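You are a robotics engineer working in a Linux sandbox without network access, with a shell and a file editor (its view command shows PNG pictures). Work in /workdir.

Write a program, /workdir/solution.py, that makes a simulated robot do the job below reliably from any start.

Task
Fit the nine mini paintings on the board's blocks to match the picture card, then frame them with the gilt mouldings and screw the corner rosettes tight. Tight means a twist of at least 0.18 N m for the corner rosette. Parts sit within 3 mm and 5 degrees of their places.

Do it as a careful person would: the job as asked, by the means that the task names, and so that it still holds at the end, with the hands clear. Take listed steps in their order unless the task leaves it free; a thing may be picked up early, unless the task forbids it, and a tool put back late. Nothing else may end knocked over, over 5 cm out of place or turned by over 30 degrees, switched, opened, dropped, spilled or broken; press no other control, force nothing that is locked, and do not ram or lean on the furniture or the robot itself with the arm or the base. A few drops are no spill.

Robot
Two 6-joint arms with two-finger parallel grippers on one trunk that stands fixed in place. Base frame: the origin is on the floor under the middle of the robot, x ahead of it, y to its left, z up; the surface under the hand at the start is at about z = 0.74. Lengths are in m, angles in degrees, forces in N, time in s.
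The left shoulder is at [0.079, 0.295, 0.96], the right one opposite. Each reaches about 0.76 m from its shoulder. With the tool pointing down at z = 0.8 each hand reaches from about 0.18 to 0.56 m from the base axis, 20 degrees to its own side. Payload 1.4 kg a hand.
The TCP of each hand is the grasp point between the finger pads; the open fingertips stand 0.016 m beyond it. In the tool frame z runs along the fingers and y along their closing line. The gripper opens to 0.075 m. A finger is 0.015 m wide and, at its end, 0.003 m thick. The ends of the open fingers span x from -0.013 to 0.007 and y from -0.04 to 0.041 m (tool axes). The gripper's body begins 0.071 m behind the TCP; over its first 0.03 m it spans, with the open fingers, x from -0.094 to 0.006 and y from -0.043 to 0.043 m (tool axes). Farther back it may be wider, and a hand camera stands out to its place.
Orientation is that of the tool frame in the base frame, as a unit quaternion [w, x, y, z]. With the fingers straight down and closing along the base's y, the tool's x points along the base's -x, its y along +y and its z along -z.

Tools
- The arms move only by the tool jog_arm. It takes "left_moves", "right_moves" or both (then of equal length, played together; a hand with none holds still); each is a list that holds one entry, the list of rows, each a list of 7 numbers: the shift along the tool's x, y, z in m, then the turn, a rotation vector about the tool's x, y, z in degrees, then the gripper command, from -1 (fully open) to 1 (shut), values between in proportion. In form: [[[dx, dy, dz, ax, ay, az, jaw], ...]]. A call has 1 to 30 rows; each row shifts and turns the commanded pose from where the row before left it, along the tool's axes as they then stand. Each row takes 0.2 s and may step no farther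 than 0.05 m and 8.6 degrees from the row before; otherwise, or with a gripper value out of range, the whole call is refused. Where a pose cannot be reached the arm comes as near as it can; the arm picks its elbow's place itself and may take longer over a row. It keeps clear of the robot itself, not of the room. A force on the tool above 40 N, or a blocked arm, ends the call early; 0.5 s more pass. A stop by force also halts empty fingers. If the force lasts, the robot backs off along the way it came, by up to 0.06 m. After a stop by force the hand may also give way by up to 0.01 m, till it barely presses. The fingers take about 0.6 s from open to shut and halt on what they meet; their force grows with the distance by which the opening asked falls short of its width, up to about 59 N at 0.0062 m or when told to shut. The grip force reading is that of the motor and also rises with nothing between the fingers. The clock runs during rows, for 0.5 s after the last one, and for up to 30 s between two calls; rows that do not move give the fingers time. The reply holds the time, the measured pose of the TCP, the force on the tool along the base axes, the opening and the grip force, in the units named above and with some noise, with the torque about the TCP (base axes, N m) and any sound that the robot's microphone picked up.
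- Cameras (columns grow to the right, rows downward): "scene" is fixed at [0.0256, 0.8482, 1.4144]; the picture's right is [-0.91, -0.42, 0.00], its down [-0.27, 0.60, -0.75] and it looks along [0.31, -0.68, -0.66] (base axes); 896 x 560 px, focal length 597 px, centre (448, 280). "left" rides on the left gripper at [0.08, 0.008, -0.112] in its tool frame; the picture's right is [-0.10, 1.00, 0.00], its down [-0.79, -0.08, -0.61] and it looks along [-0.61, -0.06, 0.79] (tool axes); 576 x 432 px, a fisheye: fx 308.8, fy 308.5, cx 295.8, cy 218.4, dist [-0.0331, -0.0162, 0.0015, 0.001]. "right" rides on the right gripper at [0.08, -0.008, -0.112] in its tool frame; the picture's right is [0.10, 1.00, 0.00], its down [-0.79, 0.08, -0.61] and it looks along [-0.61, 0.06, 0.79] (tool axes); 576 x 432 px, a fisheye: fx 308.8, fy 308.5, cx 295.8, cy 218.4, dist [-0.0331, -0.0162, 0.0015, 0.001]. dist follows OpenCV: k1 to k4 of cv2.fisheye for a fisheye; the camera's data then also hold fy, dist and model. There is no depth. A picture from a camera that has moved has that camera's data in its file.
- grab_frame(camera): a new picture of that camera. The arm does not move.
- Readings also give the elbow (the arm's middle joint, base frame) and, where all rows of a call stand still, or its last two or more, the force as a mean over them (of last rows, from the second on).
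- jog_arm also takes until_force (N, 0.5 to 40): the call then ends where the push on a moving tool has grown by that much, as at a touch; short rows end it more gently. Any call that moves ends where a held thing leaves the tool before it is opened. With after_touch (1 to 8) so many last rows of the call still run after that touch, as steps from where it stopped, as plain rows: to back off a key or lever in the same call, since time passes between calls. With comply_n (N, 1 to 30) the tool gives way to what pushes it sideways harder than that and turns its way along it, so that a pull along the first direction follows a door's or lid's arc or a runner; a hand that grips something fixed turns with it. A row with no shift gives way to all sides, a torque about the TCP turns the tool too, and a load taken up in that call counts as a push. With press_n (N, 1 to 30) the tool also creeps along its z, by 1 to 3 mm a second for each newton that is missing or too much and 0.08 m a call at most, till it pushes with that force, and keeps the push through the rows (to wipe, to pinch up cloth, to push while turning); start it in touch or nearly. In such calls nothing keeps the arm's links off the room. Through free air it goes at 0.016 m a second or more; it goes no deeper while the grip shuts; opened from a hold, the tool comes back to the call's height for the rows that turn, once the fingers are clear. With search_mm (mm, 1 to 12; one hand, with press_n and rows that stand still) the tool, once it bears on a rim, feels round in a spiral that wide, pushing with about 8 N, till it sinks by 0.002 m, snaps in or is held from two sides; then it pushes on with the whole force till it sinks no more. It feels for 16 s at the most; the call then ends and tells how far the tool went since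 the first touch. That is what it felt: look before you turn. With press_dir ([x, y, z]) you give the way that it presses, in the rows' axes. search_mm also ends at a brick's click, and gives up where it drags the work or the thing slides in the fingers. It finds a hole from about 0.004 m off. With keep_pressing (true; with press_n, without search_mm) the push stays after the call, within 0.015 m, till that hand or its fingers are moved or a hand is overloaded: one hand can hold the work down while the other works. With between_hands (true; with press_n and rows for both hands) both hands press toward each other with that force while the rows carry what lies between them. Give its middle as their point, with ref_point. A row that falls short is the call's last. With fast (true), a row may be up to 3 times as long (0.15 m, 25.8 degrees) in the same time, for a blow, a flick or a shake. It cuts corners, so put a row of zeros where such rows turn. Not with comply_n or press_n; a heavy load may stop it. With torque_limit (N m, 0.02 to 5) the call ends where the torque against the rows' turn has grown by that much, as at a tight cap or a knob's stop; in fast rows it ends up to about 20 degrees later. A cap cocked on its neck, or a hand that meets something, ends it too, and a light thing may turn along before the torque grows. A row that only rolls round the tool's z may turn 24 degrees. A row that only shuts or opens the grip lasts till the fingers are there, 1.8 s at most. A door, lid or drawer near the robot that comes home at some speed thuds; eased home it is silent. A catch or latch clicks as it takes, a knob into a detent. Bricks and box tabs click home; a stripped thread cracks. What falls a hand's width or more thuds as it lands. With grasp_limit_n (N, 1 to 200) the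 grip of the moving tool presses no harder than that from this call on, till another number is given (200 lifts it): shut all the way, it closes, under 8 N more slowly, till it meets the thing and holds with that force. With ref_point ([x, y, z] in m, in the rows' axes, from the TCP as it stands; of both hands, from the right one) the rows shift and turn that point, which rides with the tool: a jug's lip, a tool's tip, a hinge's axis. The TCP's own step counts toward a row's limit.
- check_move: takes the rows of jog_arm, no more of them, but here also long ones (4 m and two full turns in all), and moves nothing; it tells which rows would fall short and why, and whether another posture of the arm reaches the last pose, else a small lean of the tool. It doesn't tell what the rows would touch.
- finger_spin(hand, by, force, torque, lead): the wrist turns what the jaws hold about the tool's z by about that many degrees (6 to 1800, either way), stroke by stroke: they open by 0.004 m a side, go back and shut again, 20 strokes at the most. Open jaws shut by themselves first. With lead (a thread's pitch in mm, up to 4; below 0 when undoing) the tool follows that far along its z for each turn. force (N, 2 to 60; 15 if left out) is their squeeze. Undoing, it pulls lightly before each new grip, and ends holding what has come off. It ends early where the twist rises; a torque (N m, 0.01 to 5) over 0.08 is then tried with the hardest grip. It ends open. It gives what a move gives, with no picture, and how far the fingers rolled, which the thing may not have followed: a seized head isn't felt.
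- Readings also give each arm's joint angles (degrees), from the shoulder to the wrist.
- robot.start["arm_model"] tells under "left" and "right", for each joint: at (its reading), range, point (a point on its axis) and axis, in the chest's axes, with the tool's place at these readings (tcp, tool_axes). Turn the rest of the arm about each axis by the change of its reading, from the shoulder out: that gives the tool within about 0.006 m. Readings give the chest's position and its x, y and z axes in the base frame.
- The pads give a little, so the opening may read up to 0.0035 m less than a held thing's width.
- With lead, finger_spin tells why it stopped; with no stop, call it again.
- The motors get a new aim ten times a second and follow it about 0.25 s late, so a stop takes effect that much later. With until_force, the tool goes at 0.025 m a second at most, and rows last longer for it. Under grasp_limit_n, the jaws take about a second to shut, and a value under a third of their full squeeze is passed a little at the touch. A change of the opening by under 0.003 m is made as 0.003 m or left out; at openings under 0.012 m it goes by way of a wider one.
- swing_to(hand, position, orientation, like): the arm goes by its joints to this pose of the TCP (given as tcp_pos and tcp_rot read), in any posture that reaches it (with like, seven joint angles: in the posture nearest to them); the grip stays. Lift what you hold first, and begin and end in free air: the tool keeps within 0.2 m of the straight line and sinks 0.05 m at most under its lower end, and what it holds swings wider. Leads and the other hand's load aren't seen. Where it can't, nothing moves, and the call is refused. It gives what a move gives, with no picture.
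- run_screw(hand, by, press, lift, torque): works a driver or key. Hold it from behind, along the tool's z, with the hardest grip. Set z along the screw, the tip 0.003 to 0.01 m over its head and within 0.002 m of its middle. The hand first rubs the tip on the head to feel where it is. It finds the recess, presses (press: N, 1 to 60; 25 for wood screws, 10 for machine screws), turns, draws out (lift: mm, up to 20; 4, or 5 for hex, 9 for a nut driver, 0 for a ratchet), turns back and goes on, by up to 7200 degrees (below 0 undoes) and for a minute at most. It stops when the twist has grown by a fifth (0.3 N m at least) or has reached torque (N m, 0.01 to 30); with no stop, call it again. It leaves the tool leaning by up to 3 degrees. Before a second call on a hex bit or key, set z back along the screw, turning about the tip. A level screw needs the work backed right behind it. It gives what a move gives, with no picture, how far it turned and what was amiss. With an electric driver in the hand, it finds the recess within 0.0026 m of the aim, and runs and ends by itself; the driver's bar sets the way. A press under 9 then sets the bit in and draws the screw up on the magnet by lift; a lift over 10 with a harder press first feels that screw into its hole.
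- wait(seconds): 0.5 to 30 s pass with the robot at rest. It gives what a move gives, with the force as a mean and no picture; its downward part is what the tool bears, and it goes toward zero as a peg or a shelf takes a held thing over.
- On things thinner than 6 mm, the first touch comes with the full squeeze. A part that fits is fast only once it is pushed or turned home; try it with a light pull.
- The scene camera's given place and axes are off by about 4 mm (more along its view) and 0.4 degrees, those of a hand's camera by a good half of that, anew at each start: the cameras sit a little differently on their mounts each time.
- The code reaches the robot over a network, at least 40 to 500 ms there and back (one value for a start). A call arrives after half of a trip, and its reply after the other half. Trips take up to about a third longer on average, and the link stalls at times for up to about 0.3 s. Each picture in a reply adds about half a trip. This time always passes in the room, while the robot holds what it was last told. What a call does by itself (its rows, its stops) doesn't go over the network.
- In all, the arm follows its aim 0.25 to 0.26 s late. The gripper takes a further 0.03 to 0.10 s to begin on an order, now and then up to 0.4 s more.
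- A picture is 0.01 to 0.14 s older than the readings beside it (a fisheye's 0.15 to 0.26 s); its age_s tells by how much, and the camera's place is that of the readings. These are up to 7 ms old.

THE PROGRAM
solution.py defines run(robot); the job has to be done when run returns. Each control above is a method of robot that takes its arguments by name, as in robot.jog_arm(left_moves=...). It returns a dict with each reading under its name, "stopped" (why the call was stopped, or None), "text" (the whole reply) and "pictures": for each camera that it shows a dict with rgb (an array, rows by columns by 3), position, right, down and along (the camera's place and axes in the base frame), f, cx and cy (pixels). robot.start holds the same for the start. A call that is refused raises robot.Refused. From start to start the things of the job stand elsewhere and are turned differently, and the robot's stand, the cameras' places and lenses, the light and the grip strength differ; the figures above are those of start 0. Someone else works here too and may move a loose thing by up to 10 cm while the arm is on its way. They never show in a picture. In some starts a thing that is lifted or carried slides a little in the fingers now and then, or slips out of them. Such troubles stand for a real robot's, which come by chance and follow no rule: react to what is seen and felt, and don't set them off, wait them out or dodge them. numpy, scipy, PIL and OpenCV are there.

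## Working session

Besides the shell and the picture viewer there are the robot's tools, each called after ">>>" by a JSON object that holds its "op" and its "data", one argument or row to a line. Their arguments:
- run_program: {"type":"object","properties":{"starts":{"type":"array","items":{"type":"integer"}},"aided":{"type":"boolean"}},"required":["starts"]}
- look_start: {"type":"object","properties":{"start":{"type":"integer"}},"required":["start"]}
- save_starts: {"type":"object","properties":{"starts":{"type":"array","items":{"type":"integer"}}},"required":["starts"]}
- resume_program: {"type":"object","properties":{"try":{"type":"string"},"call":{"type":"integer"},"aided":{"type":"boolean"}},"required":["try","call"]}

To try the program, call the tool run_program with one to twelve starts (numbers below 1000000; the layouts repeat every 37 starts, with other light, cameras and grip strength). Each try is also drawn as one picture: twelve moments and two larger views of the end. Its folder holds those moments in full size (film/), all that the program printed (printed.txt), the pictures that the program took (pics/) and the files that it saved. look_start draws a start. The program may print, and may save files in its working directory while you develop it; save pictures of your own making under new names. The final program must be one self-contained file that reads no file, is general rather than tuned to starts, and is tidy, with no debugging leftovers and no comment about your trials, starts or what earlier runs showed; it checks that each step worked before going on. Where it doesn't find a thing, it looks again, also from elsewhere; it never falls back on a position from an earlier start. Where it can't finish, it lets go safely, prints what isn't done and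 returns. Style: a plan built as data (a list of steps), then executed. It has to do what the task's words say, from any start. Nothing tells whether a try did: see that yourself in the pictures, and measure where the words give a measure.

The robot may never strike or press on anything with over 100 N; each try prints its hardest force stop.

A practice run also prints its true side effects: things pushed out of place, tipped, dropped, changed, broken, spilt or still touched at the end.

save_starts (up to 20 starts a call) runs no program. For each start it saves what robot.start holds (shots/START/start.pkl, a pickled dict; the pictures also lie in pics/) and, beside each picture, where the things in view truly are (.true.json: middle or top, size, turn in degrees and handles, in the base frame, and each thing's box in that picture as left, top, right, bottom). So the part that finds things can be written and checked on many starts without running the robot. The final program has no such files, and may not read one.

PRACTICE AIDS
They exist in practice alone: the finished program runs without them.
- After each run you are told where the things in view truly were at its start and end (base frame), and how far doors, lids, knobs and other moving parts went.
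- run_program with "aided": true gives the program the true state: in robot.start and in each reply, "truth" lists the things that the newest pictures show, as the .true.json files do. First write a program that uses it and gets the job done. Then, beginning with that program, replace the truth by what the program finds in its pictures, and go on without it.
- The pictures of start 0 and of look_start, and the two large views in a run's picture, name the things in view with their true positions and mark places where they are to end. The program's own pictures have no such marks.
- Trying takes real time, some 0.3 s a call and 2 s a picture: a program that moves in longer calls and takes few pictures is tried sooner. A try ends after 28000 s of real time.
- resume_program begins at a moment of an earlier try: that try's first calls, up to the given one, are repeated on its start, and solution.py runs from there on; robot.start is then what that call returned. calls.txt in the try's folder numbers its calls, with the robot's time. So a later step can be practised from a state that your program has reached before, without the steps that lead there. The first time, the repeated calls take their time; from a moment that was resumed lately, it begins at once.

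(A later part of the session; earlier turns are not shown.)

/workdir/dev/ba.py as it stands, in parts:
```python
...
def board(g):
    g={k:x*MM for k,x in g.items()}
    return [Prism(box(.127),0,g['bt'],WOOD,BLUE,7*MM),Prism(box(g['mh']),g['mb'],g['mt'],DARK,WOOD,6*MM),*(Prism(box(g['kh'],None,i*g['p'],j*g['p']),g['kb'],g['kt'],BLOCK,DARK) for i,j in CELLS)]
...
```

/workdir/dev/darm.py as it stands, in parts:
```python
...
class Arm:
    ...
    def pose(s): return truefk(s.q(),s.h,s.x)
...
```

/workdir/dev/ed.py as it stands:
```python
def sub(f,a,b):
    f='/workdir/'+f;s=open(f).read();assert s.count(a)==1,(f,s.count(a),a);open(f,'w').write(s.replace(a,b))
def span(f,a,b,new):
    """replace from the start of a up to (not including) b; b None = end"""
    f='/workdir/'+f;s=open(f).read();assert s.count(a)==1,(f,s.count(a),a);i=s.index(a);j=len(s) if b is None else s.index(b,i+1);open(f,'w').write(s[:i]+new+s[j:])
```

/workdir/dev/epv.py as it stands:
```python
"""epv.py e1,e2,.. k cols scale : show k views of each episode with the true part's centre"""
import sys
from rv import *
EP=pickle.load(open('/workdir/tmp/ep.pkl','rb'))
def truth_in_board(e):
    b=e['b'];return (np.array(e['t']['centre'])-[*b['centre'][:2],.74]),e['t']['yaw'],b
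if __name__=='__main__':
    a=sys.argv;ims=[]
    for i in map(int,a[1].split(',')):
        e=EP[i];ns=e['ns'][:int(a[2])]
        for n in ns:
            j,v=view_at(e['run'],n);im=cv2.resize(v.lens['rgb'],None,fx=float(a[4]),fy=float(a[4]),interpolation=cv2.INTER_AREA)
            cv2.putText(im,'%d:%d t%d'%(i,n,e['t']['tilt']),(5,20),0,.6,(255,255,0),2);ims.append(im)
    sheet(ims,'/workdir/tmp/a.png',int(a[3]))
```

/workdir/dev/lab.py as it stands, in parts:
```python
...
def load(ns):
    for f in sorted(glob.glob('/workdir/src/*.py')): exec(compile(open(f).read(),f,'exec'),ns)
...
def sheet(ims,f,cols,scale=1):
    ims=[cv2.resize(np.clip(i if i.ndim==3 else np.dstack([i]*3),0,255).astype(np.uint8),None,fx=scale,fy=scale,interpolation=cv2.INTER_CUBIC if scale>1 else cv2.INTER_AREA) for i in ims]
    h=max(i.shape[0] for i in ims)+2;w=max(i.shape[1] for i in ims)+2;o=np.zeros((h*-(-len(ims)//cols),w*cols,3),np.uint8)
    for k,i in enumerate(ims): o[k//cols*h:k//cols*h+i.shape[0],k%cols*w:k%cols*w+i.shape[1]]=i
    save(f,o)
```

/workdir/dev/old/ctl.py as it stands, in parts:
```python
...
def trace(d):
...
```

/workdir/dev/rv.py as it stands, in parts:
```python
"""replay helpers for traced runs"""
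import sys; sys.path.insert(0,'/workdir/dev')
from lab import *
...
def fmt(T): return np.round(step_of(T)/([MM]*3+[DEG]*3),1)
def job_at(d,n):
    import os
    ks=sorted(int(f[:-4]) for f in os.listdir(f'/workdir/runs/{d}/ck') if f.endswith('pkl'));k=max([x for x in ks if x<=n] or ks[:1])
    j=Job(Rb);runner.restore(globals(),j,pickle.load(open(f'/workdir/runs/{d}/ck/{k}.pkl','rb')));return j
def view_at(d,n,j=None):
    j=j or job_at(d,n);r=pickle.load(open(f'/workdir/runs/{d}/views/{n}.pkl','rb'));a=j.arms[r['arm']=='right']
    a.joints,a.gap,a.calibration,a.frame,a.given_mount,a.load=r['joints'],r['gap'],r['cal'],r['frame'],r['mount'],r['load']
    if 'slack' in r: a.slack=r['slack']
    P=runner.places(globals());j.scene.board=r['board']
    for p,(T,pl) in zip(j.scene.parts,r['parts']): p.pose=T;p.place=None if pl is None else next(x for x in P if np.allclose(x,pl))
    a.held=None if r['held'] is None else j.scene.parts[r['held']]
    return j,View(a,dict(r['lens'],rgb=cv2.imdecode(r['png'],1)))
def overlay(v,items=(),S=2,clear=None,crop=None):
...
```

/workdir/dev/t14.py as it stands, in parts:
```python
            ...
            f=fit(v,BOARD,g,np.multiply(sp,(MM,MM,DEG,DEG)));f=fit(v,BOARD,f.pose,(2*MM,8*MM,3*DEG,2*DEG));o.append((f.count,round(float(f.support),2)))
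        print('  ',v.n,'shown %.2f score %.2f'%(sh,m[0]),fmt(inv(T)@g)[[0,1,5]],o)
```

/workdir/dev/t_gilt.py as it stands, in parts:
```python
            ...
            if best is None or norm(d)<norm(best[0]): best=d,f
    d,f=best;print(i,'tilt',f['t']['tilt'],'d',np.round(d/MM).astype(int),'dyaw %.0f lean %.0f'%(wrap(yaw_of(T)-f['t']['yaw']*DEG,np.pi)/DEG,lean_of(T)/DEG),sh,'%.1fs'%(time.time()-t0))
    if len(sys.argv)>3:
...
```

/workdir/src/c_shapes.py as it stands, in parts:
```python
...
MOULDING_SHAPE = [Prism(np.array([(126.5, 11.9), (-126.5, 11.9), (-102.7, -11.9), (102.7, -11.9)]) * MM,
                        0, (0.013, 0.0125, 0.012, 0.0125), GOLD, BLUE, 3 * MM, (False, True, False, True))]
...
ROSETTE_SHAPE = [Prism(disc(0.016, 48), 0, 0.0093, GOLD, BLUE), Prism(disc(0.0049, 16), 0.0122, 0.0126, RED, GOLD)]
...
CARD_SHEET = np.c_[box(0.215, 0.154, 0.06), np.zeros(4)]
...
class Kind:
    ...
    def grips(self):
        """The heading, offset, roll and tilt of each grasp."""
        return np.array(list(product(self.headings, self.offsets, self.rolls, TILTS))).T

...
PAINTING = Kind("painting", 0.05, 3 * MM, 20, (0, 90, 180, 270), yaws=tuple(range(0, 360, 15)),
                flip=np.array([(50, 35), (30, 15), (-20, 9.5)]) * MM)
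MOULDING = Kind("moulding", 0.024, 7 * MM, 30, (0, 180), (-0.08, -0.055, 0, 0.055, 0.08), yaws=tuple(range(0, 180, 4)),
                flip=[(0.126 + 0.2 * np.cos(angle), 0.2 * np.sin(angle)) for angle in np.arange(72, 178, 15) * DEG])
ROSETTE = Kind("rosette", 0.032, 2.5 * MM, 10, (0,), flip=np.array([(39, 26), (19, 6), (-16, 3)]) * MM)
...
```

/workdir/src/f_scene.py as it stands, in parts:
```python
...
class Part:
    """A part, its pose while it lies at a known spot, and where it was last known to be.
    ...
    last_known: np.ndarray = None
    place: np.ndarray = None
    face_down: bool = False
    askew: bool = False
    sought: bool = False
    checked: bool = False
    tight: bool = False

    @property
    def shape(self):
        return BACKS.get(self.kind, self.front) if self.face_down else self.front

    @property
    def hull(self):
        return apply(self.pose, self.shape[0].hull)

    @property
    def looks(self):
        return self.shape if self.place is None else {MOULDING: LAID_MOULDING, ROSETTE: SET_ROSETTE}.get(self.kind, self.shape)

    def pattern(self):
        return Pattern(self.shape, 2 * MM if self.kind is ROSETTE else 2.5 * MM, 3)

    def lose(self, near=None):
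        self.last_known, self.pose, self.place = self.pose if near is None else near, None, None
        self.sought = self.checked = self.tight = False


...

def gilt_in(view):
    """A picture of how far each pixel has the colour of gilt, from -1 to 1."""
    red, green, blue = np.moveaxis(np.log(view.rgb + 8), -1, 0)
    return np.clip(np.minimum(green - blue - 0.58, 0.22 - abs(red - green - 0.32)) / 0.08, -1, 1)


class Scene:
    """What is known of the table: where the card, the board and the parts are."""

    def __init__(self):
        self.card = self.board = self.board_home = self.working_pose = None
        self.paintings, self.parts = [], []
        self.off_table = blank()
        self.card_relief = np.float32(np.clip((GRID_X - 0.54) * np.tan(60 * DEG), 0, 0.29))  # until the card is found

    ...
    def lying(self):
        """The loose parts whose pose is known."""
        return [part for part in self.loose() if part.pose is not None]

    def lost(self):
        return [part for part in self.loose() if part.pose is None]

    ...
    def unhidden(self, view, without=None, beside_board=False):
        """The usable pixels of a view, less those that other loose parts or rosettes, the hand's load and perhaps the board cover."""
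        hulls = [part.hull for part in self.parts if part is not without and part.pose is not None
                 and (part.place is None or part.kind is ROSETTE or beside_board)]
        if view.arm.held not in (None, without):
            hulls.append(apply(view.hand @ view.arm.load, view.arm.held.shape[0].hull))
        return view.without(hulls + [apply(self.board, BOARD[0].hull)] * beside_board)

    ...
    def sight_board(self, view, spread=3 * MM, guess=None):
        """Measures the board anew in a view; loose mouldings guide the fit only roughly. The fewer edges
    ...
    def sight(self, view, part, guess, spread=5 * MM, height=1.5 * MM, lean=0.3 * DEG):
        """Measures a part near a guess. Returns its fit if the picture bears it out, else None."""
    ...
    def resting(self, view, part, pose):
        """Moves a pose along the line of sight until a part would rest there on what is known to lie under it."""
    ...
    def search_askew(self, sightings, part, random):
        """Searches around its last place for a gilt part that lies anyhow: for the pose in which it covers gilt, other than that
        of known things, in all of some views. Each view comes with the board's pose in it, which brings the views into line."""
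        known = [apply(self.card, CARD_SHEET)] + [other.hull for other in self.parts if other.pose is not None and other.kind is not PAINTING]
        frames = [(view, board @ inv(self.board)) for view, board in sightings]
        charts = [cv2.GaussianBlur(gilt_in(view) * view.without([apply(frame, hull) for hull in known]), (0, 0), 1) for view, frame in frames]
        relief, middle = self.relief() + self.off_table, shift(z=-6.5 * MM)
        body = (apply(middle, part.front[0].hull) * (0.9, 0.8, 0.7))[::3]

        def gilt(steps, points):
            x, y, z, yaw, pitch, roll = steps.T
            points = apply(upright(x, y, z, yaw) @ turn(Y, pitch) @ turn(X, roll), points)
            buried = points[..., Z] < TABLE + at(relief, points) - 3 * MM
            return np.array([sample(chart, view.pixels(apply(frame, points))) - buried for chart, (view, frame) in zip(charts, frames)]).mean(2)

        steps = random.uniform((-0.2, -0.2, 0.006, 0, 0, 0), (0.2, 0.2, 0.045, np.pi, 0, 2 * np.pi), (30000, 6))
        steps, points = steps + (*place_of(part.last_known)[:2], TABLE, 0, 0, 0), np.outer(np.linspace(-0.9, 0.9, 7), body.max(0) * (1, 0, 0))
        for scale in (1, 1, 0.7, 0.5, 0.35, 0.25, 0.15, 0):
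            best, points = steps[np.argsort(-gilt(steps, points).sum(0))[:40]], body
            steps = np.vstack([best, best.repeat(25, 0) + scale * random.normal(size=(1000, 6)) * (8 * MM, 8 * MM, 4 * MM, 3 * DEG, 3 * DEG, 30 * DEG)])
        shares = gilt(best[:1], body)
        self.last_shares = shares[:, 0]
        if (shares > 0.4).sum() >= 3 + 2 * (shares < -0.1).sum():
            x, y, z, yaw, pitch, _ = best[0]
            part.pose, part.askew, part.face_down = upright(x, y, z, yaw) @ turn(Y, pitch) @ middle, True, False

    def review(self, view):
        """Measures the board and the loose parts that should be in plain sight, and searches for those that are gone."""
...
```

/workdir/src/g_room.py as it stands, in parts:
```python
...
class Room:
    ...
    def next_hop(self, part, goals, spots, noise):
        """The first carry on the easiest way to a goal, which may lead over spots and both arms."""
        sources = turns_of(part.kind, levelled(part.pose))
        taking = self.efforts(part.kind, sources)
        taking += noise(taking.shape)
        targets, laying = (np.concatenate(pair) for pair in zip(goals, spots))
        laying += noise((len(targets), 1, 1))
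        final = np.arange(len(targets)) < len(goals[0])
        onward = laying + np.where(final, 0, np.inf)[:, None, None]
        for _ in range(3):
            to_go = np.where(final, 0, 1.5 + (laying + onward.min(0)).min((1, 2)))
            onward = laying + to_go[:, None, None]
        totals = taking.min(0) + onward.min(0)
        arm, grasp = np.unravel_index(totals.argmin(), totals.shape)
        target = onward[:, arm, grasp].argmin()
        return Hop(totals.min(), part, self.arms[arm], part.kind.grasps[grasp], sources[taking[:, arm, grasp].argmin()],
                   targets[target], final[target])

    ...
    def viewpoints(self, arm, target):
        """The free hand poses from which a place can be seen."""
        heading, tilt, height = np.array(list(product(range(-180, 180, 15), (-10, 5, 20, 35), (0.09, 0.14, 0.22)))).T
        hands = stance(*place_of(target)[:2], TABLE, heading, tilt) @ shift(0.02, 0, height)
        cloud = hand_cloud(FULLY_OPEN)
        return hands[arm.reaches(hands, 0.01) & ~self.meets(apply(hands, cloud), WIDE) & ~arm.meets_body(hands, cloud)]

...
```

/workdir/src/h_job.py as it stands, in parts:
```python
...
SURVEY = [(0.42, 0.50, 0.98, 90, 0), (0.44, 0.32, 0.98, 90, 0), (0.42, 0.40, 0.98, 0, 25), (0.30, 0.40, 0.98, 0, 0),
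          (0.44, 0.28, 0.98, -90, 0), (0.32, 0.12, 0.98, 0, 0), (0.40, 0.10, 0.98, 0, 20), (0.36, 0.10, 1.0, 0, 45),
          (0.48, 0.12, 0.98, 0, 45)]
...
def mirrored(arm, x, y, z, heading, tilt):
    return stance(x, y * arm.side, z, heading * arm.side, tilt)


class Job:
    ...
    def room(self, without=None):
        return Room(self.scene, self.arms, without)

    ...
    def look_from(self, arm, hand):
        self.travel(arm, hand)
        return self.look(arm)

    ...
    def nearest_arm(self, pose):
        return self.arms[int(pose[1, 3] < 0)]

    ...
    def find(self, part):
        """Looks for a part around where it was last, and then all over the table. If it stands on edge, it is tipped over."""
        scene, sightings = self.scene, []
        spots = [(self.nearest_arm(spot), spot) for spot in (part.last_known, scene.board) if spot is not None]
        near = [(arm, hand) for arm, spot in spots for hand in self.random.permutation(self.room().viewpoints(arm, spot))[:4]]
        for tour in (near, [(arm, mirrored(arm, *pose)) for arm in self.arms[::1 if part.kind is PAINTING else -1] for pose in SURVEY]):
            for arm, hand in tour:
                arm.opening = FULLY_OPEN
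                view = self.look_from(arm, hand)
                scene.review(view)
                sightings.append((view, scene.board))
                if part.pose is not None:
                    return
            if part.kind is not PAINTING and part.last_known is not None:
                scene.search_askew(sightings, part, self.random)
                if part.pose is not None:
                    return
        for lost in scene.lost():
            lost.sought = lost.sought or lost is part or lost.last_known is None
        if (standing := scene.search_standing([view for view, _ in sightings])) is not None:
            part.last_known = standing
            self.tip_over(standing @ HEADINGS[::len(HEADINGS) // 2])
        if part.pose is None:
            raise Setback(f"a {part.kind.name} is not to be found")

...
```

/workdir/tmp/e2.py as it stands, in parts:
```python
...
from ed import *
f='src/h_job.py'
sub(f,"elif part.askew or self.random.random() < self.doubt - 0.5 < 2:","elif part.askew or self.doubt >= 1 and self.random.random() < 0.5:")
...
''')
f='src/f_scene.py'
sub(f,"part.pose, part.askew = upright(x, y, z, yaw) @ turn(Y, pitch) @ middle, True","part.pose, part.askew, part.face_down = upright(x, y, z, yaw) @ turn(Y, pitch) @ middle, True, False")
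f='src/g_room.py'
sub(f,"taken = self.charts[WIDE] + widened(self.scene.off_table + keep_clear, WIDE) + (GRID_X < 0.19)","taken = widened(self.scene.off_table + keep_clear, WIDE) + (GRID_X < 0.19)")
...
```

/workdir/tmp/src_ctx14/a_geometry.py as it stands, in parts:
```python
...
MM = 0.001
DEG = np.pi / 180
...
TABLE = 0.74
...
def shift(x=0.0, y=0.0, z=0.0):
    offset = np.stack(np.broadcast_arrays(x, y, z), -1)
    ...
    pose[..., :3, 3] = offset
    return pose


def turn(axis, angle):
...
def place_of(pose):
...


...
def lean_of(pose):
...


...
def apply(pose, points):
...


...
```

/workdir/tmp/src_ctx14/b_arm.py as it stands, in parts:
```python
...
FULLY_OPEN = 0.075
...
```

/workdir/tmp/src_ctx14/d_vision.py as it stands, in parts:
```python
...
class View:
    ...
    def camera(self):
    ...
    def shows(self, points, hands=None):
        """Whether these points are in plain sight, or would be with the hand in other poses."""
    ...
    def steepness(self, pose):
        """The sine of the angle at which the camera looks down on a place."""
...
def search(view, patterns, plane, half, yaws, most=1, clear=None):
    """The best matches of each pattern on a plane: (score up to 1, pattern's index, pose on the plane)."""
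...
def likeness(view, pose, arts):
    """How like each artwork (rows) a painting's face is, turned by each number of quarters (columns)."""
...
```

```bash
cd /workdir; cat > tmp/e3.py <<'E'
import sys;sys.path.insert(0,'/workdir/dev')
from ed import *
f='src/f_scene.py'
sub(f,"for scale in (1, 1, 0.7, 0.5, 0.35, 0.25, 0.15, 0):","for scale in np.geomspace(1.2, 0.1, 16):")
sub(f,"* (0.9, 0.8, 0.7))[::3]","* (0.97, 0.88, 0.8))[::3]")
sub(f,"np.argsort(-gilt(steps, points).sum(0))[:40]","np.argsort(-np.maximum(gilt(steps, points), -0.4).sum(0))[:40]")
sub(f,"(shares > 0.4).sum() >= 3 + 2 * (shares < -0.1).sum()","(shares > 0.35).sum() >= 3 + (shares < -0.1).sum()")
f='src/g_room.py'
sub(f,"        taking += noise(taking.shape)\n","        taking += noise(taking.shape) + 20 * part.askew * abs(part.kind.grips[1])\n")
E
python tmp/e3.py; cd dev; python t_gilt.py all 8 | cut -c1-120; cat > t_gfp.py <<'E'
import sys,os
from rv import *
EP=pickle.load(open('/workdir/tmp/ep.pkl','rb'));rng=np.random.default_rng(0)
def test(run,ns):
    j=job_at(run,ns[0]);S=j.scene;seen=[]
    for n in ns:
        j,v=view_at(run,n,j)
        if v.arm.held: continue
        if v.shows(place_of(S.board)[None]).all() and v.steepness(S.board)>.5: S.sight_board(v,6*MM)
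        seen.append((v,S.board))
    for kind,sh in((MOULDING,MOULDING_SHAPE),(ROSETTE,ROSETTE_SHAPE)):
        p=Part(kind,sh);p.last_known=S.board@shift(*rng.uniform(-.12,.12,2));S.search_askew(seen,p,rng)
        if p.pose is not None: print(run,ns[0],len(seen),kind.name,fmt(inv(S.board)@p.pose)[:3],np.round(np.sort(S.last_shares)[::-1],1),[q.kind.name[0] for q in S.lost()])
        else: print('  ok',kind.name[0],np.round(np.sort(S.last_shares)[::-1][:5],1))
for i in (22,54,57):
    e=EP[i]
    for a,k in((0,8),(24,26),(60,8)): test(e['run'],e['ns'][a:a+k])
for run in('050_start3700','050_start3707','050_start3711','050_start3722','050_start3723'):
    ns=[int(l.split()[0]) for l in open(f'/workdir/runs/{run}/trace.txt') if 'look_at' in l]
    for a in(0,len(ns)-9): test(run,ns[a:a+8][:4 if a==0 else 8])
E
python t_gfp.py
```

```text
3 tilt 9 d [-4  1  1] dyaw 0 lean 2 [0.6 0.6 0.9 0.8 0.6 0.6 0.7 0.1] 0.4s
5 tilt 7 d [-13   0   9] dyaw -0 lean 8 [ 0.   0.8 -0.   0.8  0.2  0.8  0.8  0.4] 0.4s
6 tilt 7 d [-23   0  12] dyaw -0 lean 11 [0.5 0.2 0.5 0.5 0.2 0.6 0.1] 0.3s
7 tilt 6 d [-1  0 -2] dyaw 1 lean 3 [ 0.9  0.6  0.8  0.7  0.6 -0.   0.4 -0. ] 0.4s
8 tilt 108 d [25  3 -3] dyaw 1 lean 0 [0.7 0.5 0.9 0.4 0.4 0.6 1.  0.7] 0.4s
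9 tilt 108 d [27  3 -2] dyaw 1 lean 0 [0.7 0.6 0.9 0.4 0.5 0.6 1.  0.7] 0.4s
21 tilt 179 NONE [ 0.4  0.7  0.3  0.8  0.8 -0.2 -0.5  0. ]
28 tilt 35 d [-9 -2  1] dyaw 1 lean 2 [0.6 0.6 0.8 0.6 0.7 0.  0.  0.5] 0.4s
29 tilt 0 d [14  0  2] dyaw -0 lean 4 [0.6 0.6 0.8 0.4 0.4 0.3 0.8 0.6] 0.4s
30 tilt 0 d [-3  0  3] dyaw 1 lean 0 [0.1 0.8 0.3 0.8 0.3 0.5 0.5 0.2] 0.4s
31 tilt 90 NONE [0. 0. 0. 0. 0. 0. 0. 0.]
32 tilt 11 d [2 1 0] dyaw -1 lean 10 [0.5 0.  0.3 0.7 0.5 0.4 0.5 0.7] 0.4s
33 tilt 16 d [ 7  0 -3] dyaw 1 lean 11 [0.5 0.5 0.3 0.6 0.5 0.9 0.5 0.9] 0.4s
34 tilt 180 NONE [ 0.   0.4  0.3  0.1  0.1  0.8  0.7 -0.6]
36 tilt 180 NONE [0. 0. 0. 0. 0. 0.]
37 tilt 180 NONE [0. 0. 0. 0. 0. 0. 0. 0.]
39 tilt 32 d [ 0 -2 -1] dyaw 1 lean 3 [0.6 0.7 0.9 0.6 0.6 0.3 0.  0. ] 0.4s
40 tilt 9 d [-8  0  1] dyaw 0 lean 3 [0.6 0.2 0.6 0.1 0.7 0.7 0.3 0.6] 0.4s
41 tilt 9 d [-7  0  1] dyaw 0 lean 3 [0.6 0.2 0.6 0.1 0.7 0.7 0.3 0.6] 0.4s
43 tilt 9 NONE [0.3 0.3 0.6 0.3 0.6]
45 tilt 6 d [ 5  2 -3] dyaw 1 lean 4 [0.9 0.9 0.9 0.9 0.9 0.  0.  0. ] 0.4s
46 tilt 6 d [ 2 -2 -1] dyaw 2 lean 3 [0.9 0.9 0.9 0.8 0.9 0.  0.  0. ] 0.4s
47 tilt 16 d [ 4 -2 -3] dyaw 1 lean 6 [0.  0.  0.5 0.9 0.5 0.6 0.9 0.7] 0.4s
48 tilt 16 d [ 12  19 -12] dyaw 12 lean 13 [1.  0.8 0.4 1.  0.8 0.3 0.  0. ] 0.4s
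49 tilt 16 d [ 4 -2 -2] dyaw 1 lean 6 [0.5 0.9 0.5 0.6 0.9 0.7 0.  0. ] 0.4s
50 tilt 6 d [-12   1   0] dyaw -1 lean 4 [0.5 0.8 0.6 0.6 0.6 0.9 0.8 0.9] 0.4s
51 tilt 6 d [-14   2   3] dyaw -1 lean 4 [0.5 1.  0.6 0.8 0.5 0.9 0.5 0.9] 0.4s
52 tilt 6 d [-13   1  -1] dyaw -1 lean 3 [0.5 0.8 0.6 0.6 0.7 0.9 0.8 0.8] 0.4s
61 tilt 28 d [ 7 -2 -2] dyaw -1 lean 4 [0.5 0.8 0.7 0.6 0.5 0.2 0.9 0.8] 0.4s
62 tilt 10 d [ 1  2 -1] dyaw 0 lean 9 [0.6 0.6 0.5 0.4 0.4 0.4 0.  0. ] 0.4s
63 tilt 8 d [ 2  1 -1] dyaw 2 lean 6 [0.1 0.7 0.8 0.7 0.6 0.5 0.  0.7] 0.4s
64 tilt 8 d [0 1 0] dyaw 1 lean 6 [0.1 0.7 0.9 0.6 0.6 0.5 0.  0.6] 0.4s
65 tilt 15 d [21 -1  2] dyaw -3 lean 6 [0.7 0.8 0.  0.7 0.5 0.9 0.4 0.8] 0.4s
66 tilt 90 d [ 6  0 -3] dyaw 0 lean 0 [-0.   0.7  0.8  0.2  0.8  0.8  0.1  0.7] 0.4s
70 tilt 81 d [ 0 -2 -2] dyaw 0 lean 2 [0.7 0.6 0.6 0.7 0.5 0.7 0.2 0.6] 0.4s
71 tilt 81 d [-4 -1  1] dyaw -2 lean 1 [0.2 0.5 0.2 0.5 0.  0.  0.6 0.2] 0.4s
72 tilt 90 d [-2 -1 -4] dyaw 0 lean 0 [0.4 0.4 0.5 0.  0.  0.2 0.  0.2] 0.4s
74 tilt 104 d [ 85  -3 -11] dyaw 32 lean 6 [0.7 0.4 0.8 0.4 0.9 0.5 0.9 0.5] 0.4s
75 tilt 100 d [ 2 -4 -7] dyaw 0 lean 3 [0.8 0.3 0.3 0.7 0.8 0.5 0.6 0.8] 0.4s
77 tilt 8 d [-1  1 -1] dyaw 1 lean 5 [0.8 0.8 0.8 0.7 0.6] 0.3s
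78 tilt 8 d [10  1  0] dyaw 1 lean 3 [0.7 0.7 0.5 0.5 0.8 0.6 0.  0. ] 0.4s
79 tilt 8 d [10  0  0] dyaw 1 lean 3 [0.7 0.7 0.5 0.6 0.7 0.6 0.  0. ] 0.4s
82 tilt 9 d [-17   0   1] dyaw 1 lean 3 [ 0.2 -0.   0.   0.   0.8  0.6  0.3  0.6] 0.4s
83 tilt 21 NONE [ 0.   0.   0.   0.   0.6  0.4 -0.1  0.6]
84 tilt 0 d [-1  1 -1] dyaw 42 lean 5 [0.  0.5 0.5 0.9 0.9] 0.3s
  ok m [0. 0. 0. 0. 0.]
  ok r [0.3 0.  0.  0.  0. ]
  ok m [0. 0. 0. 0. 0.]
  ok r [0.7 0.6 0.5 0.5 0. ]
  ok m [0. 0. 0. 0. 0.]
051_start3714 479 8 rosette [160.5 121.5  18.6] [ 0.6  0.6  0.5  0.5  0.3  0.   0.  -0. ] ['p']
  ok m [ 0.  0.  0. -0. -0.]
  ok r [0. 0. 0. 0. 0.]
  ok m [0. 0. 0. 0. 0.]
  ok r [0. 0. 0. 0. 0.]
  ok m [0. 0. 0. 0. 0.]
  ok r [0.4 0.3 0.1 0.  0. ]
  ok m [ 0.  0.  0.  0. -0.]
  ok r [0.5 0.4 0.3 0.3 0.2]
  ok m [0. 0. 0. 0. 0.]
  ok r [0.5 0.5 0.5 0.4 0.2]
  ok m [0. 0. 0. 0. 0.]
  ok r [0.5 0.5 0.2 0.1 0. ]
  ok m [0. 0. 0. 0.]
050_start3700 500 4 rosette [  26.8 -301.4    4.1] [1.  0.8 0.8 0. ] []
  ok m [0. 0. 0. 0. 0.]
050_start3700 1625 8 rosette [ 65.  -59.4  34.5] [0.5 0.5 0.4 0.4 0.4 0.3 0.3 0.3] []
  ok m [0. 0. 0. 0.]
  ok r [0.6 0.6 0.3 0.2]
  ok m [0. 0. 0. 0. 0.]
050_start3707 1784 8 rosette [ 61.7 -66.7  33.1] [0.6 0.6 0.5 0.5 0.5 0.5 0.3 0.3] []
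  ok m [ 0.5  0.   0.  -0.1]
  ok r [ 0.8  0.3  0.2 -0. ]
  ok m [0.1 0.  0.  0.  0. ]
050_start3711 1582 8 rosette [ 62.4 -66.8  35. ] [0.6 0.6 0.5 0.5 0.4 0.3 0.1 0.1] []
  ok m [0. 0. 0. 0.]
  ok r [ 1.  1.  0. -0.]
  ok m [0. 0. 0. 0. 0.]
050_start3722 1717 8 rosette [ 62.8 -65.   34.3] [0.6 0.5 0.5 0.4 0.4 0.4 0.3 0.2] []
  ok m [ 0.5  0.5  0.  -0. ]
  ok r [0. 0. 0. 0.]
  ok m [ 0. -0. -0. -0. -0.]
050_start3723 1692 8 rosette [ 66.3 -64.9  34.2] [ 0.6  0.5  0.5  0.4  0.4  0.3  0.2 -0.2] []
```

```bash
cd /workdir; cat > tmp/e4.py <<'E'
import sys;sys.path.insert(0,'/workdir/dev')
from ed import *
f='src/f_scene.py'
sub(f,"* (0.97, 0.88, 0.8))[::3]","* (0.92, 0.8, 0.7))[::3]")
span(f,"def gilt_in(view):","class Scene:",'''def giltness(rgb):
    """How far each pixel has the colour of gilt, from -1 to 1."""
    red, green, blue = np.moveaxis(np.log(rgb + 8), -1, 0)
    return np.clip(np.minimum(green - blue - 0.58, 0.22 - abs(red - green - 0.32)) / 0.08, -1, 1)


''')
sub(f,"gilt_in(view) *","giltness(view.rgb) *")
sub(f,'''        known = [apply(self.card, CARD_SHEET)] + [other.hull for other in self.parts if other.pose is not None and other.kind is not PAINTING]
''','''        known = [apply(self.card, CARD_SHEET)] + [other.gilt for other in self.parts if other.pose is not None and len(other.gilt)]
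''')
sub(f,'''    @property
    def looks(self):''','''    @property
    def gilt(self):
        """Points around all that looks gilt on it."""
        if self.kind is not PAINTING:
            return self.hull
        art = self.front[0].colour
        y, x = (np.argwhere(giltness(art) > 0.5).T / (len(art) - 1) - 0.5) * PAINTING.width
        return apply(self.pose, np.c_[x, y, 0 * x + 0.012])

    @property
    def looks(self):''')
f='src/h_job.py'
span(f,"        scene, sightings = self.scene, []\n","        for lost in scene.lost():",'''        scene, sightings = self.scene, []
        spots = [(self.nearest_arm(spot), spot) for spot in (part.last_known, scene.board) if spot is not None]
        tour = [(arm, hand) for arm, spot in spots for hand in self.random.permutation(self.room().viewpoints(arm, spot))[:4]]
        tour += [(arm, mirrored(arm, *pose)) for arm in self.arms[::1 if part.kind is PAINTING else -1] for pose in SURVEY]
        for arm, hand in tour:
            arm.opening = FULLY_OPEN
            view = self.look_from(arm, hand)
            scene.review(view)
            sightings.append((view, scene.board))
            if part.pose is not None:
                return
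        if part.kind is not PAINTING and part.last_known is not None:
            scene.search_askew(sightings, part, self.random)
''')
sub(f,"        if (standing := scene","        if part.pose is None and (standing := scene")
sub(f,"lost.sought = lost.sought or lost is part or lost.last_known is None","lost.sought |= lost is part or lost.last_known is None")
E
python tmp/e4.py; cd dev; python t_gilt.py all 24 | cut -c1-42,43-170 | sed 's/ -*0\. / . /g; s/  */ /g'; python t_gfp.py | grep -v " ok "
```

```text
3 tilt 9 d [-4 1 0] dyaw 0 lean 2 [ 0.7 0.8 0.9 0.8 0.8 0.8 0.7 0.1 . . 0.6 0.7 0.5 0.3 0.8 0.8 0.9 0.8 0.8 0.7 0.5 0.6 . . ] 1.6s
5 tilt 6 d [13 -2 -7] dyaw 1 lean 1 [0.3 0.7 0.3 1. 0.7 1. 1. 0.8 0.9 0.8 0.9 0.9 1. 0.6 0.8 0.2 0.2 . . 0.5 0.9 0.9 0.9 0.7] 1.2s
6 tilt 7 d [-6 -1 7] dyaw 1 lean 8 [ 0.6 0.3 0.6 0.6 0.2 0.7 . ] 0.4s
7 tilt 6 d [ 1 -1 -1] dyaw -1 lean 4 [0.8 0.7 0.7 0.7 0.5 0.7 0.8 . . 0.4 0.8 0.5 0.7 0.4 0.1 . . . . 0.5 0.5 0.6 0.6 0.3] 1.1s
8 tilt 8 d [0 0 0] dyaw -0 lean 4 [0.4 0.6 0.3 0.4 0.5 . 0.4 0.3 0.6 0.3 0.5 0.7 0.5 0.7 0.6 0.7 0.5 0.7 0.5 0.4 0.3 0.5 0.5 0.4] 1.3s
9 tilt 108 d [21 1 2] dyaw 1 lean 1 [ 0.8 0.9 0.9 0.4 0.7 0.5 0.9 0.7 0.8 0.9 0.5 0.5 . 0.3 0.1 0.3 0.5 0.4 0.2 . 0.7 . 0.5 0.9] 1.3s
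21 tilt 179 NONE [0. . 0. . 0. . 0. . 0. . 0. . 0. . 0. . 0. . 0. . 0. . 0. 0.]
28 tilt 35 d [-4 -1 -1] dyaw 1 lean 2 [0.7 0.9 0.9 0.7 0.7 . . 0.5 0.4 0.6 0.4 0.8 0.7 0.7 0.7 0.7 0.5 0.6 0.5 . 0.7 0.7 0.5 0.9] 1.3s
29 tilt 0 d [-3 -1 3] dyaw 1 lean 0 [0.6 0.6 0.8 0.7 0.6 0.4 0.8 0.6 0.7 0.6 0.7 0.7 0.4 0.6 0.6 0.5 0.6 0.6 0.6 0.6 0.4 . . . ] 1.4s
30 tilt 90 d [ 1 -4 4] dyaw 0 lean 1 [ 0.2 0.5 . 0.5 0.4 0.6 0.5 0.8 0.9 0.4 0.6 0.5 0.2 0.8 0.2 0.3 0.2 0.6 0.5 0.8 0.9 0.5 0.7 0.9] 1.4s
31 tilt 11 d [ 3 1 -1] dyaw -0 lean 9 [-0.4 . . -0.3 -0.1 0.7 0.1 0.4 0.8 0.5 0.5 0.6 0.7 . . 0.2 0.5 0.5 0.6 0.3 0.1 . . . ] 1.4s
32 tilt 11 d [4 1 0] dyaw -1 lean 10 [0.7 . 0.4 0.8 0.6 0.5 0.5 0.7 . . 0.2 0.5 0.5 0.6 0.4 0.1 . . . . 0.6 0.1 0.8 0.6] 1.3s
33 tilt 16 d [ 4 0 -1] dyaw -0 lean 10 [0.6 0.5 0.6 0.6 0.7 0.9 0.5 0.9 0.6 . 0.1 . . 0.4 0.6 0.7 0.6] 0.9s
34 tilt 180 d [ 0 -2 0] dyaw 0 lean 0 [0.3 0.3 . 0.7 0.3 0.3 . 0.2 0.8 0.2 0.2 0.1 0.4 0.9 0.9] 0.8s
36 tilt 180 NONE [0. . 0. . 0. 0.]
37 tilt 180 NONE [0. . 0. . 0. . 0. . 0. . 0. . 0. . 0. . 0. . 0. . 0. . 0. 0.]
39 tilt 32 d [-5 -2 1] dyaw 0 lean 3 [0.7 0.9 0.9 0.7 0.7 0.4 . . 0.5 0.6 0.1 0.4 0.7 0.6 0.4 . . 0.5 0.6 0.8 0.5 0.9 0.7 0.4] 1.3s
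40 tilt 59 d [8 1 1] dyaw 0 lean 1 [0.9 0.6 0.3 0.1 0.3 0.4 0.7 0.6 0.4 0.5 . . . 0.2 0.1 0.7 0.7 0.5 0.7 0.6 0.4 0.9 0.8 0.6] 1.5s
41 tilt 9 d [-4 -1 1] dyaw 1 lean 3 [ 0.8 0.2 0.7 0.3 0.9 0.9 0.6 0.6 0.4 0.6 . . 0.1 0.4 0.2 0.2 0.7 0.8 0.8 0.6 0.5 0.3 0.8 0.2] 1.3s
43 tilt 59 d [-52 -33 -15] dyaw 8 lean 4 [0.5 0.4 0.8 0.4 0.8] 0.3s
45 tilt 6 d [1 0 1] dyaw -0 lean 4 [ 0.9 0.9 0.9 0.9 0.9 . . . 0.3 -0.1 . . 0.8 0.5 0.6 0.7 0.5 0.7 . . 0.3 0.7 0.6 0.8] 1.3s
46 tilt 9 d [-9 -3 0] dyaw -2 lean 7 [0.8 0.4 0.8 0.9 0.4 . . 0.6 0.9 0.6] 0.6s
47 tilt 16 d [-5 -1 -1] dyaw 1 lean 4 [0. . 0.9 0.7 0.5 0.9 0.9 0.5 . . 0.2 0.6 0.4 0.7 0.9 0.7 0.3 . . 0.5 0.7 0.6 0.8 0.8] 1.3s
48 tilt 16 d [-3 0 -2] dyaw 1 lean 6 [0.9 0.7 0.5 0.9 0.9 0.5 . . 0.2 0.6 0.4 0.7 0.9 0.7 0.3 . . 0.4 0.7 0.6 0.8 0.8 0.8 0.5] 1.4s
49 tilt 16 d [-3 0 -2] dyaw 0 lean 6 [0.9 0.7 0.5 0.9 0.9 0.5 . . 0.2 0.6 0.4 0.7 0.9 0.7 0.3 . . 0.4 0.7 0.6 0.8 0.8 0.8 0.6] 1.3s
50 tilt 6 d [ 2 0 -1] dyaw 0 lean 5 [0.6 0.9 0.8 0.8 0.8 0.9 0.9 0.9 1. 0.9 0.6 0.9] 0.7s
51 tilt 6 d [-13 1 -1] dyaw -1 lean 3 [0.6 0.9 0.7 0.7 0.8 0.9 0.9 0.9 0.9 0.9 0.6 0.9 0.6 0.9 0.7 0.7 1. 0.5 0.3 . . 0.4 0.8 0.7] 1.2s
52 tilt 6 d [-14 1 -1] dyaw -1 lean 3 [0.5 0.9 0.7 0.7 0.8 0.9 0.9 0.9 0.8 0.9 0.6 0.9 0.6 0.9 0.7 0.7 1. 0.5 0.3 . . 0.4 0.8 0.7] 1.3s
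61 tilt 28 d [-4 -1 2] dyaw 1 lean 3 [ 0.6 0.7 0.9 0.8 0.8 0.1 0.9 0.8 0.8 0.8 0.8 0.5 0.4 0.8 1. 0.8 0.9 0.5 0.2 . 0.6 0.6 0.9 0.8] 1.2s
62 tilt 28 d [-7 -2 0] dyaw -1 lean 4 [0.2 0.6 0.6 0.8 0.6 0.4 . . 0.8 0.8 0.5 0.5 0.8 0.7 0.4 . . 0.7 0.9 0.8 0.6 0.9 0.8 0.3] 1.2s
63 tilt 90 d [ 3 -4 4] dyaw 0 lean 0 [ 0.1 0.5 -0.4 0.4 0.5 0.7 0.7 0.4 0.3 . . 0.6 0.5 0.3 0.4 0.7 0.4 . 0.8 0.2 0.3 0.8 0.3 0.3] 1.2s
64 tilt 8 d [0 1 0] dyaw 0 lean 7 [0.1 0.8 0.9 0.6 0.9 0.5 0.3 0.7 0.8 . . ] 0.6s
65 tilt 90 d [ 2 -1 -1] dyaw 0 lean 0 [0.2 0.1 0.3 0.2 0.3 0.1 . 0.3 0.7 0.7 0.6 0.8 0.7 0.6 0.6 0.3 0.6 0.7 0.6 0.8 0.7 0.6 0.9 0.8] 1.4s
66 tilt 90 d [12 0 -1] dyaw 1 lean 1 [0.1 0.7 0.8 0.5 0.8 0.8 0.4 0.7 0.8 0.4 0.8 0.8 0.5 0.7 0.8 0.5 0.8 0.8 0.5 0.7 0.3 0.6 0.8 0.4] 1.3s
70 tilt 81 d [ 3 -2 -1] dyaw -0 lean 2 [0.8 0.8 0.6 0.8 0.7 0.8 0.5 0.7 0.2 . . 0.5 0.4 0.5 0.5 0.7 0.5 0.7 0.8 0.7 0.5 0.7 0.2 . ] 1.4s
71 tilt 81 d [ 2 -4 -1] dyaw 1 lean 2 [ 0.4 0.5 0.4 0.5 . . 0.5 0.3 0.5 0.6 0.7 0.2 . . 0.6 0.6 . 0.3 . 0.6 0.7 0.2 . . ] 1.4s
72 tilt 90 d [-4 0 1] dyaw 0 lean 1 [0.4 0.4 0.5 . . 0.3 . 0.5 0.5 0.5 0.3 0.5 0.2 . . 0.3 . 0.5 0.4 0.5 0.5 0.3 0.1 0.1] 1.5s
74 tilt 104 d [ 29 -5 -10] dyaw 10 lean 6 [0.2 0.4 0.2 0.4 0.3 0.4 0.3 0.4 0.3 0.4 0.3 0.4 0.5 0.4 0.3 0.4 0.3 0.4 0.3 0.4 0.3 0.4 0.3 0.3] 1.5s
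75 tilt 100 d [ 8 -1 -4] dyaw -0 lean 3 [ 0.9 0.5 0.2 0.8 0.9 0.6 0.7 0.8 0.4 . . 0.6 0.6 0.2 . . . . -0.2 . 0.1 0.4 . . ] 1.3s
77 tilt 8 d [-5 -2 -2] dyaw 1 lean 5 [0.9 0.9 1. 0.7 0.6] 0.3s
78 tilt 38 d [-4 0 0] dyaw 0 lean 2 [0.6 0.7 0.4 0.6 0.6 0.9 . . 0.2 0.5 0.3 0.9 0.6 0.3 . . . . 0.8 0.8 0.9 0.7 0.5 . ] 1.3s
79 tilt 38 d [-4 0 1] dyaw -0 lean 2 [0.6 0.8 0.4 0.6 0.5 0.9 . . 0.1 0.4 0.3 0.9 0.6 0.2 . . . . 0.8 0.8 0.9 0.8 0.5 . ] 1.4s
82 tilt 9 d [-15 -1 0] dyaw -0 lean 4 [ 0.1 . . . 0.9 0.7 0.5 0.9 0.9] 0.5s
83 tilt 21 d [-2 0 2] dyaw -0 lean 8 [0. . . . 0.5 0.3 0.1 0.7 0.6 0.7 0.8 0.7 0.6 0.7 0.5 0.4 0.9 . . . 0.8 0.4 0.6 0.1] 1.4s
84 tilt 0 d [ 0 0 -2] dyaw 40 lean 9 [0. 0.6 0.6 1. 1. ] 0.4s
050_start3700 500 4 rosette [  26.7 -302.     0.9] [1.  0.9 0.9 0. ] []
```

```bash
cd /workdir/dev; cat > t_pp.py <<'E'
import sys,os
from rv import *
EP=pickle.load(open('/workdir/tmp/ep.pkl','rb'))
for i in map(int,sys.argv[1].split(',')):
    e=EP[i];c=np.array(e['t']['centre']);b=np.array(e['b']['centre']);o=[]
    for n in e['ns'][:8]:
        j,v=view_at(e['run'],n);S=j.scene
        for p in S.lying():
            if norm((place_of(p.pose)-c)[:2])<.03: p.lose()
        lost=S.lost();S.review(v)
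        f=[(p.pose,p.face_down) for p in lost if p.pose is not None]
        o.append(' '.join('%s l%.0f%s'%(np.round((place_of(T@shift(z=.006))-place_of(S.board)-(c-(b[0],b[1],.74)))/MM).astype(int),lean_of(T)/DEG,'D'*d) for T,d in f) or '-')
    print(i,'tilt',e['t']['tilt'],' | '.join(o))
E
python t_pp.py 22,54,57,58,59,60,56,26,67,76
```

```text
22 tilt 0 - | - | - | [-4 -1  1] l4 | - | - | - | -
54 tilt 0 [1 0 1] l1 | [0 1 1] l1 | [0 0 1] l1 | [1 1 1] l0 | [0 1 2] l1 | [0 1 1] l0 | - | -
57 tilt 0 [-1  1 -1] l0 | [-3  0  2] l1 | [ 0  1 -1] l9 | - | [-1 -1 -1] l1 | [-1  1  1] l3 | - | -
58 tilt 0 [0 0 1] l0 | [0 1 0] l0 | [100 -46   0] l1 [0 1 1] l1 | [ 0 -1  2] l0 | [ 99 -48  -1] l1 [0 0 0] l0 | [ 99 -46   1] l2 [-1  2 -1] l2 | - | -
59 tilt 18 [ 41 -43 -10] l1 | [ 43 -41 -12] l0 | [-60   5  -9] l2 [ 1  0 -2] l19 | [-59   4 -10] l0 | [ 40 -44 -12] l1 [-60   4 -12] l0 [ 0 -1 -1] l19 | [ 40 -42 -10] l2 [-63   7 -20] l13 [ -2   5 -20] l12 | - | -
60 tilt 9 [ 0  0 -1] l6 | [0 0 1] l9 | [0 0 1] l9 | [0 0 1] l9 | [0 0 1] l9 | [0 0 0] l9 | [0 0 1] l9 | [0 0 0] l9
56 tilt 10 - | - | - | [76 45 10] l1 | [77 43 10] l1 | [86 52  8] l4 | [77 44  9] l1 | [77 43 11] l1
26 tilt 10 - | - | - | - | - | - | - | -
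67 tilt 19 - | - | [-1 -2 -2] l16 | - | - | - | - | [-261  -24   -7] l0
76 tilt 21 - | [1 1 2] l21 | - | - | - | - | - | -
```

```bash
cd /workdir/dev; python epv.py 22,26,56,67 4 4 0.8
```

```text
(no output)
```

View /workdir/tmp/a.png

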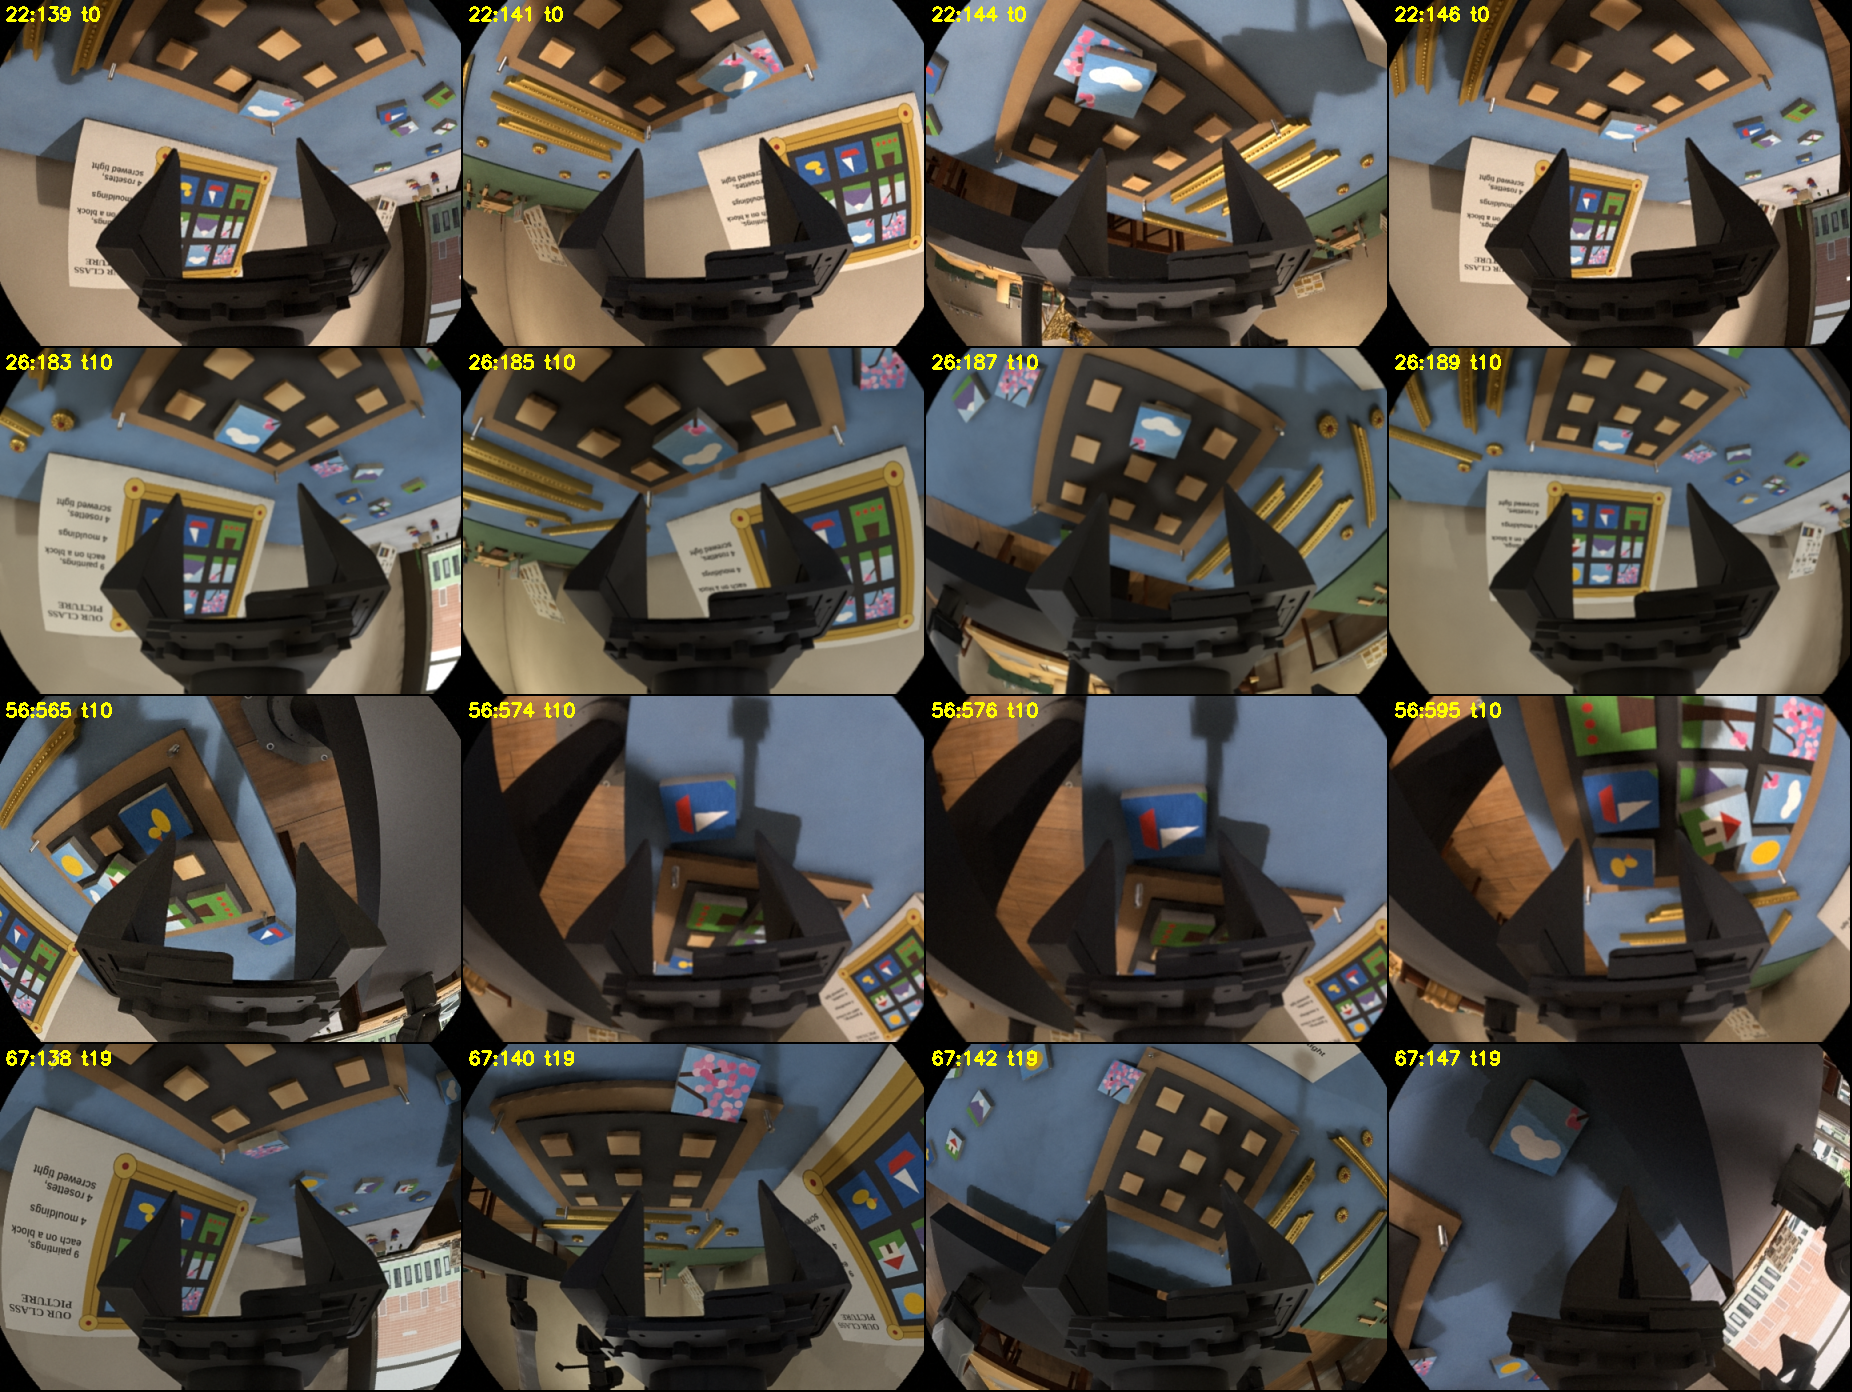

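```bash
cd /workdir/dev; cat > t_pd.py <<'E'
import sys,os
from rv import *
import rv
EP=pickle.load(open('/workdir/tmp/ep.pkl','rb'));ims=[]
for a in sys.argv[1].split(','):
    i,n=map(int,a.split(':'));e=EP[i];c=np.array(e['t']['centre']);b=np.array(e['b']['centre'])
    j,v=view_at(e['run'],n);S=j.scene;S.sight_board(v,6*MM);c=c-(b[0],b[1],.74)+place_of(S.board)
    for p in S.lying():
        if norm((place_of(p.pose)-c)[:2])<.03: p.lose()
    print(a,'tilt',e['t']['tilt'],'lost',[S.parts.index(p) for p in S.lost()])
    for p in S.lost():
        if p.kind is not PAINTING: continue
        p.face_down=False
        middle = place_of(v.camera) - 0.5 * (v.camera[2, 3] - TABLE) * v.hand[:3, 2] / v.hand[2, 2]
        (sc,_,pose),=search(v,[p.pattern()],shift(*middle[:2],TABLE+.03),(.26,.26),np.multiply(PAINTING.yaws,DEG),1,S.unhidden(v))
        g=S.resting(v,p,pose@shift(z=-.01));print('  score %.2f'%sc,'guess',np.round((place_of(g@shift(z=.006))-c)/MM),'lean %.0f'%(lean_of(g)/DEG))
        best=None
        for ang in range(0,90,15):
            f=S.sight(v,p,g@turn(Z,ang*DEG),4*MM,5*MM,8*DEG)
            if f:
                L=likeness(v,f.pose,[p.front[0].colour]).max();print('    ',ang,np.round((place_of(f.pose@shift(z=.006))-c)/MM),'lean %.0f'%(lean_of(f.pose)/DEG),f.count,'%.2f'%f.support,'like %.2f'%L)
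        ims.append(overlay(v,[(p.shape,g)],2.5,crop=(c,70)))
sheet(ims,'/workdir/tmp/a.png',5)
E
python t_pd.py 22:139,22:141,22:144,26:183,26:185,26:187,56:565,67:140
```

```text
22:139 tilt 0 lost [1]
  score 0.37 guess [-148.   44.    0.] lean 12
22:141 tilt 0 lost [1]
  score 0.36 guess [-135.  -33.   -5.] lean 13
     45 [-140.  -30.  -12.] lean 5 31 0.70 like 0.00
22:144 tilt 0 lost [1]
  score 0.41 guess [-169.   -9.  -12.] lean 10
26:183 tilt 10 lost [1]
  score 0.41 guess [-70. 108.  -4.] lean 10
26:185 tilt 10 lost [1]
  score 0.47 guess [-131. -107.   -4.] lean 10
26:187 tilt 10 lost [1]
  score 0.39 guess [-168.   71.   -6.] lean 10
     0 [-190.   70.  -33.] lean 42 66 0.71 like 0.21
56:565 tilt 10 lost [5]
  score 0.34 guess [81. 41. 10.] lean 0
     0 [75. 42. 13.] lean 5 76 1.00 like 0.00
     15 [73. 41. 15.] lean 5 76 1.00 like 0.00
     75 [76. 42. 12.] lean 5 76 1.00 like 0.00
67:140 tilt 19 lost [0]
  score 0.37 guess [264. -36.  -3.] lean 0
```

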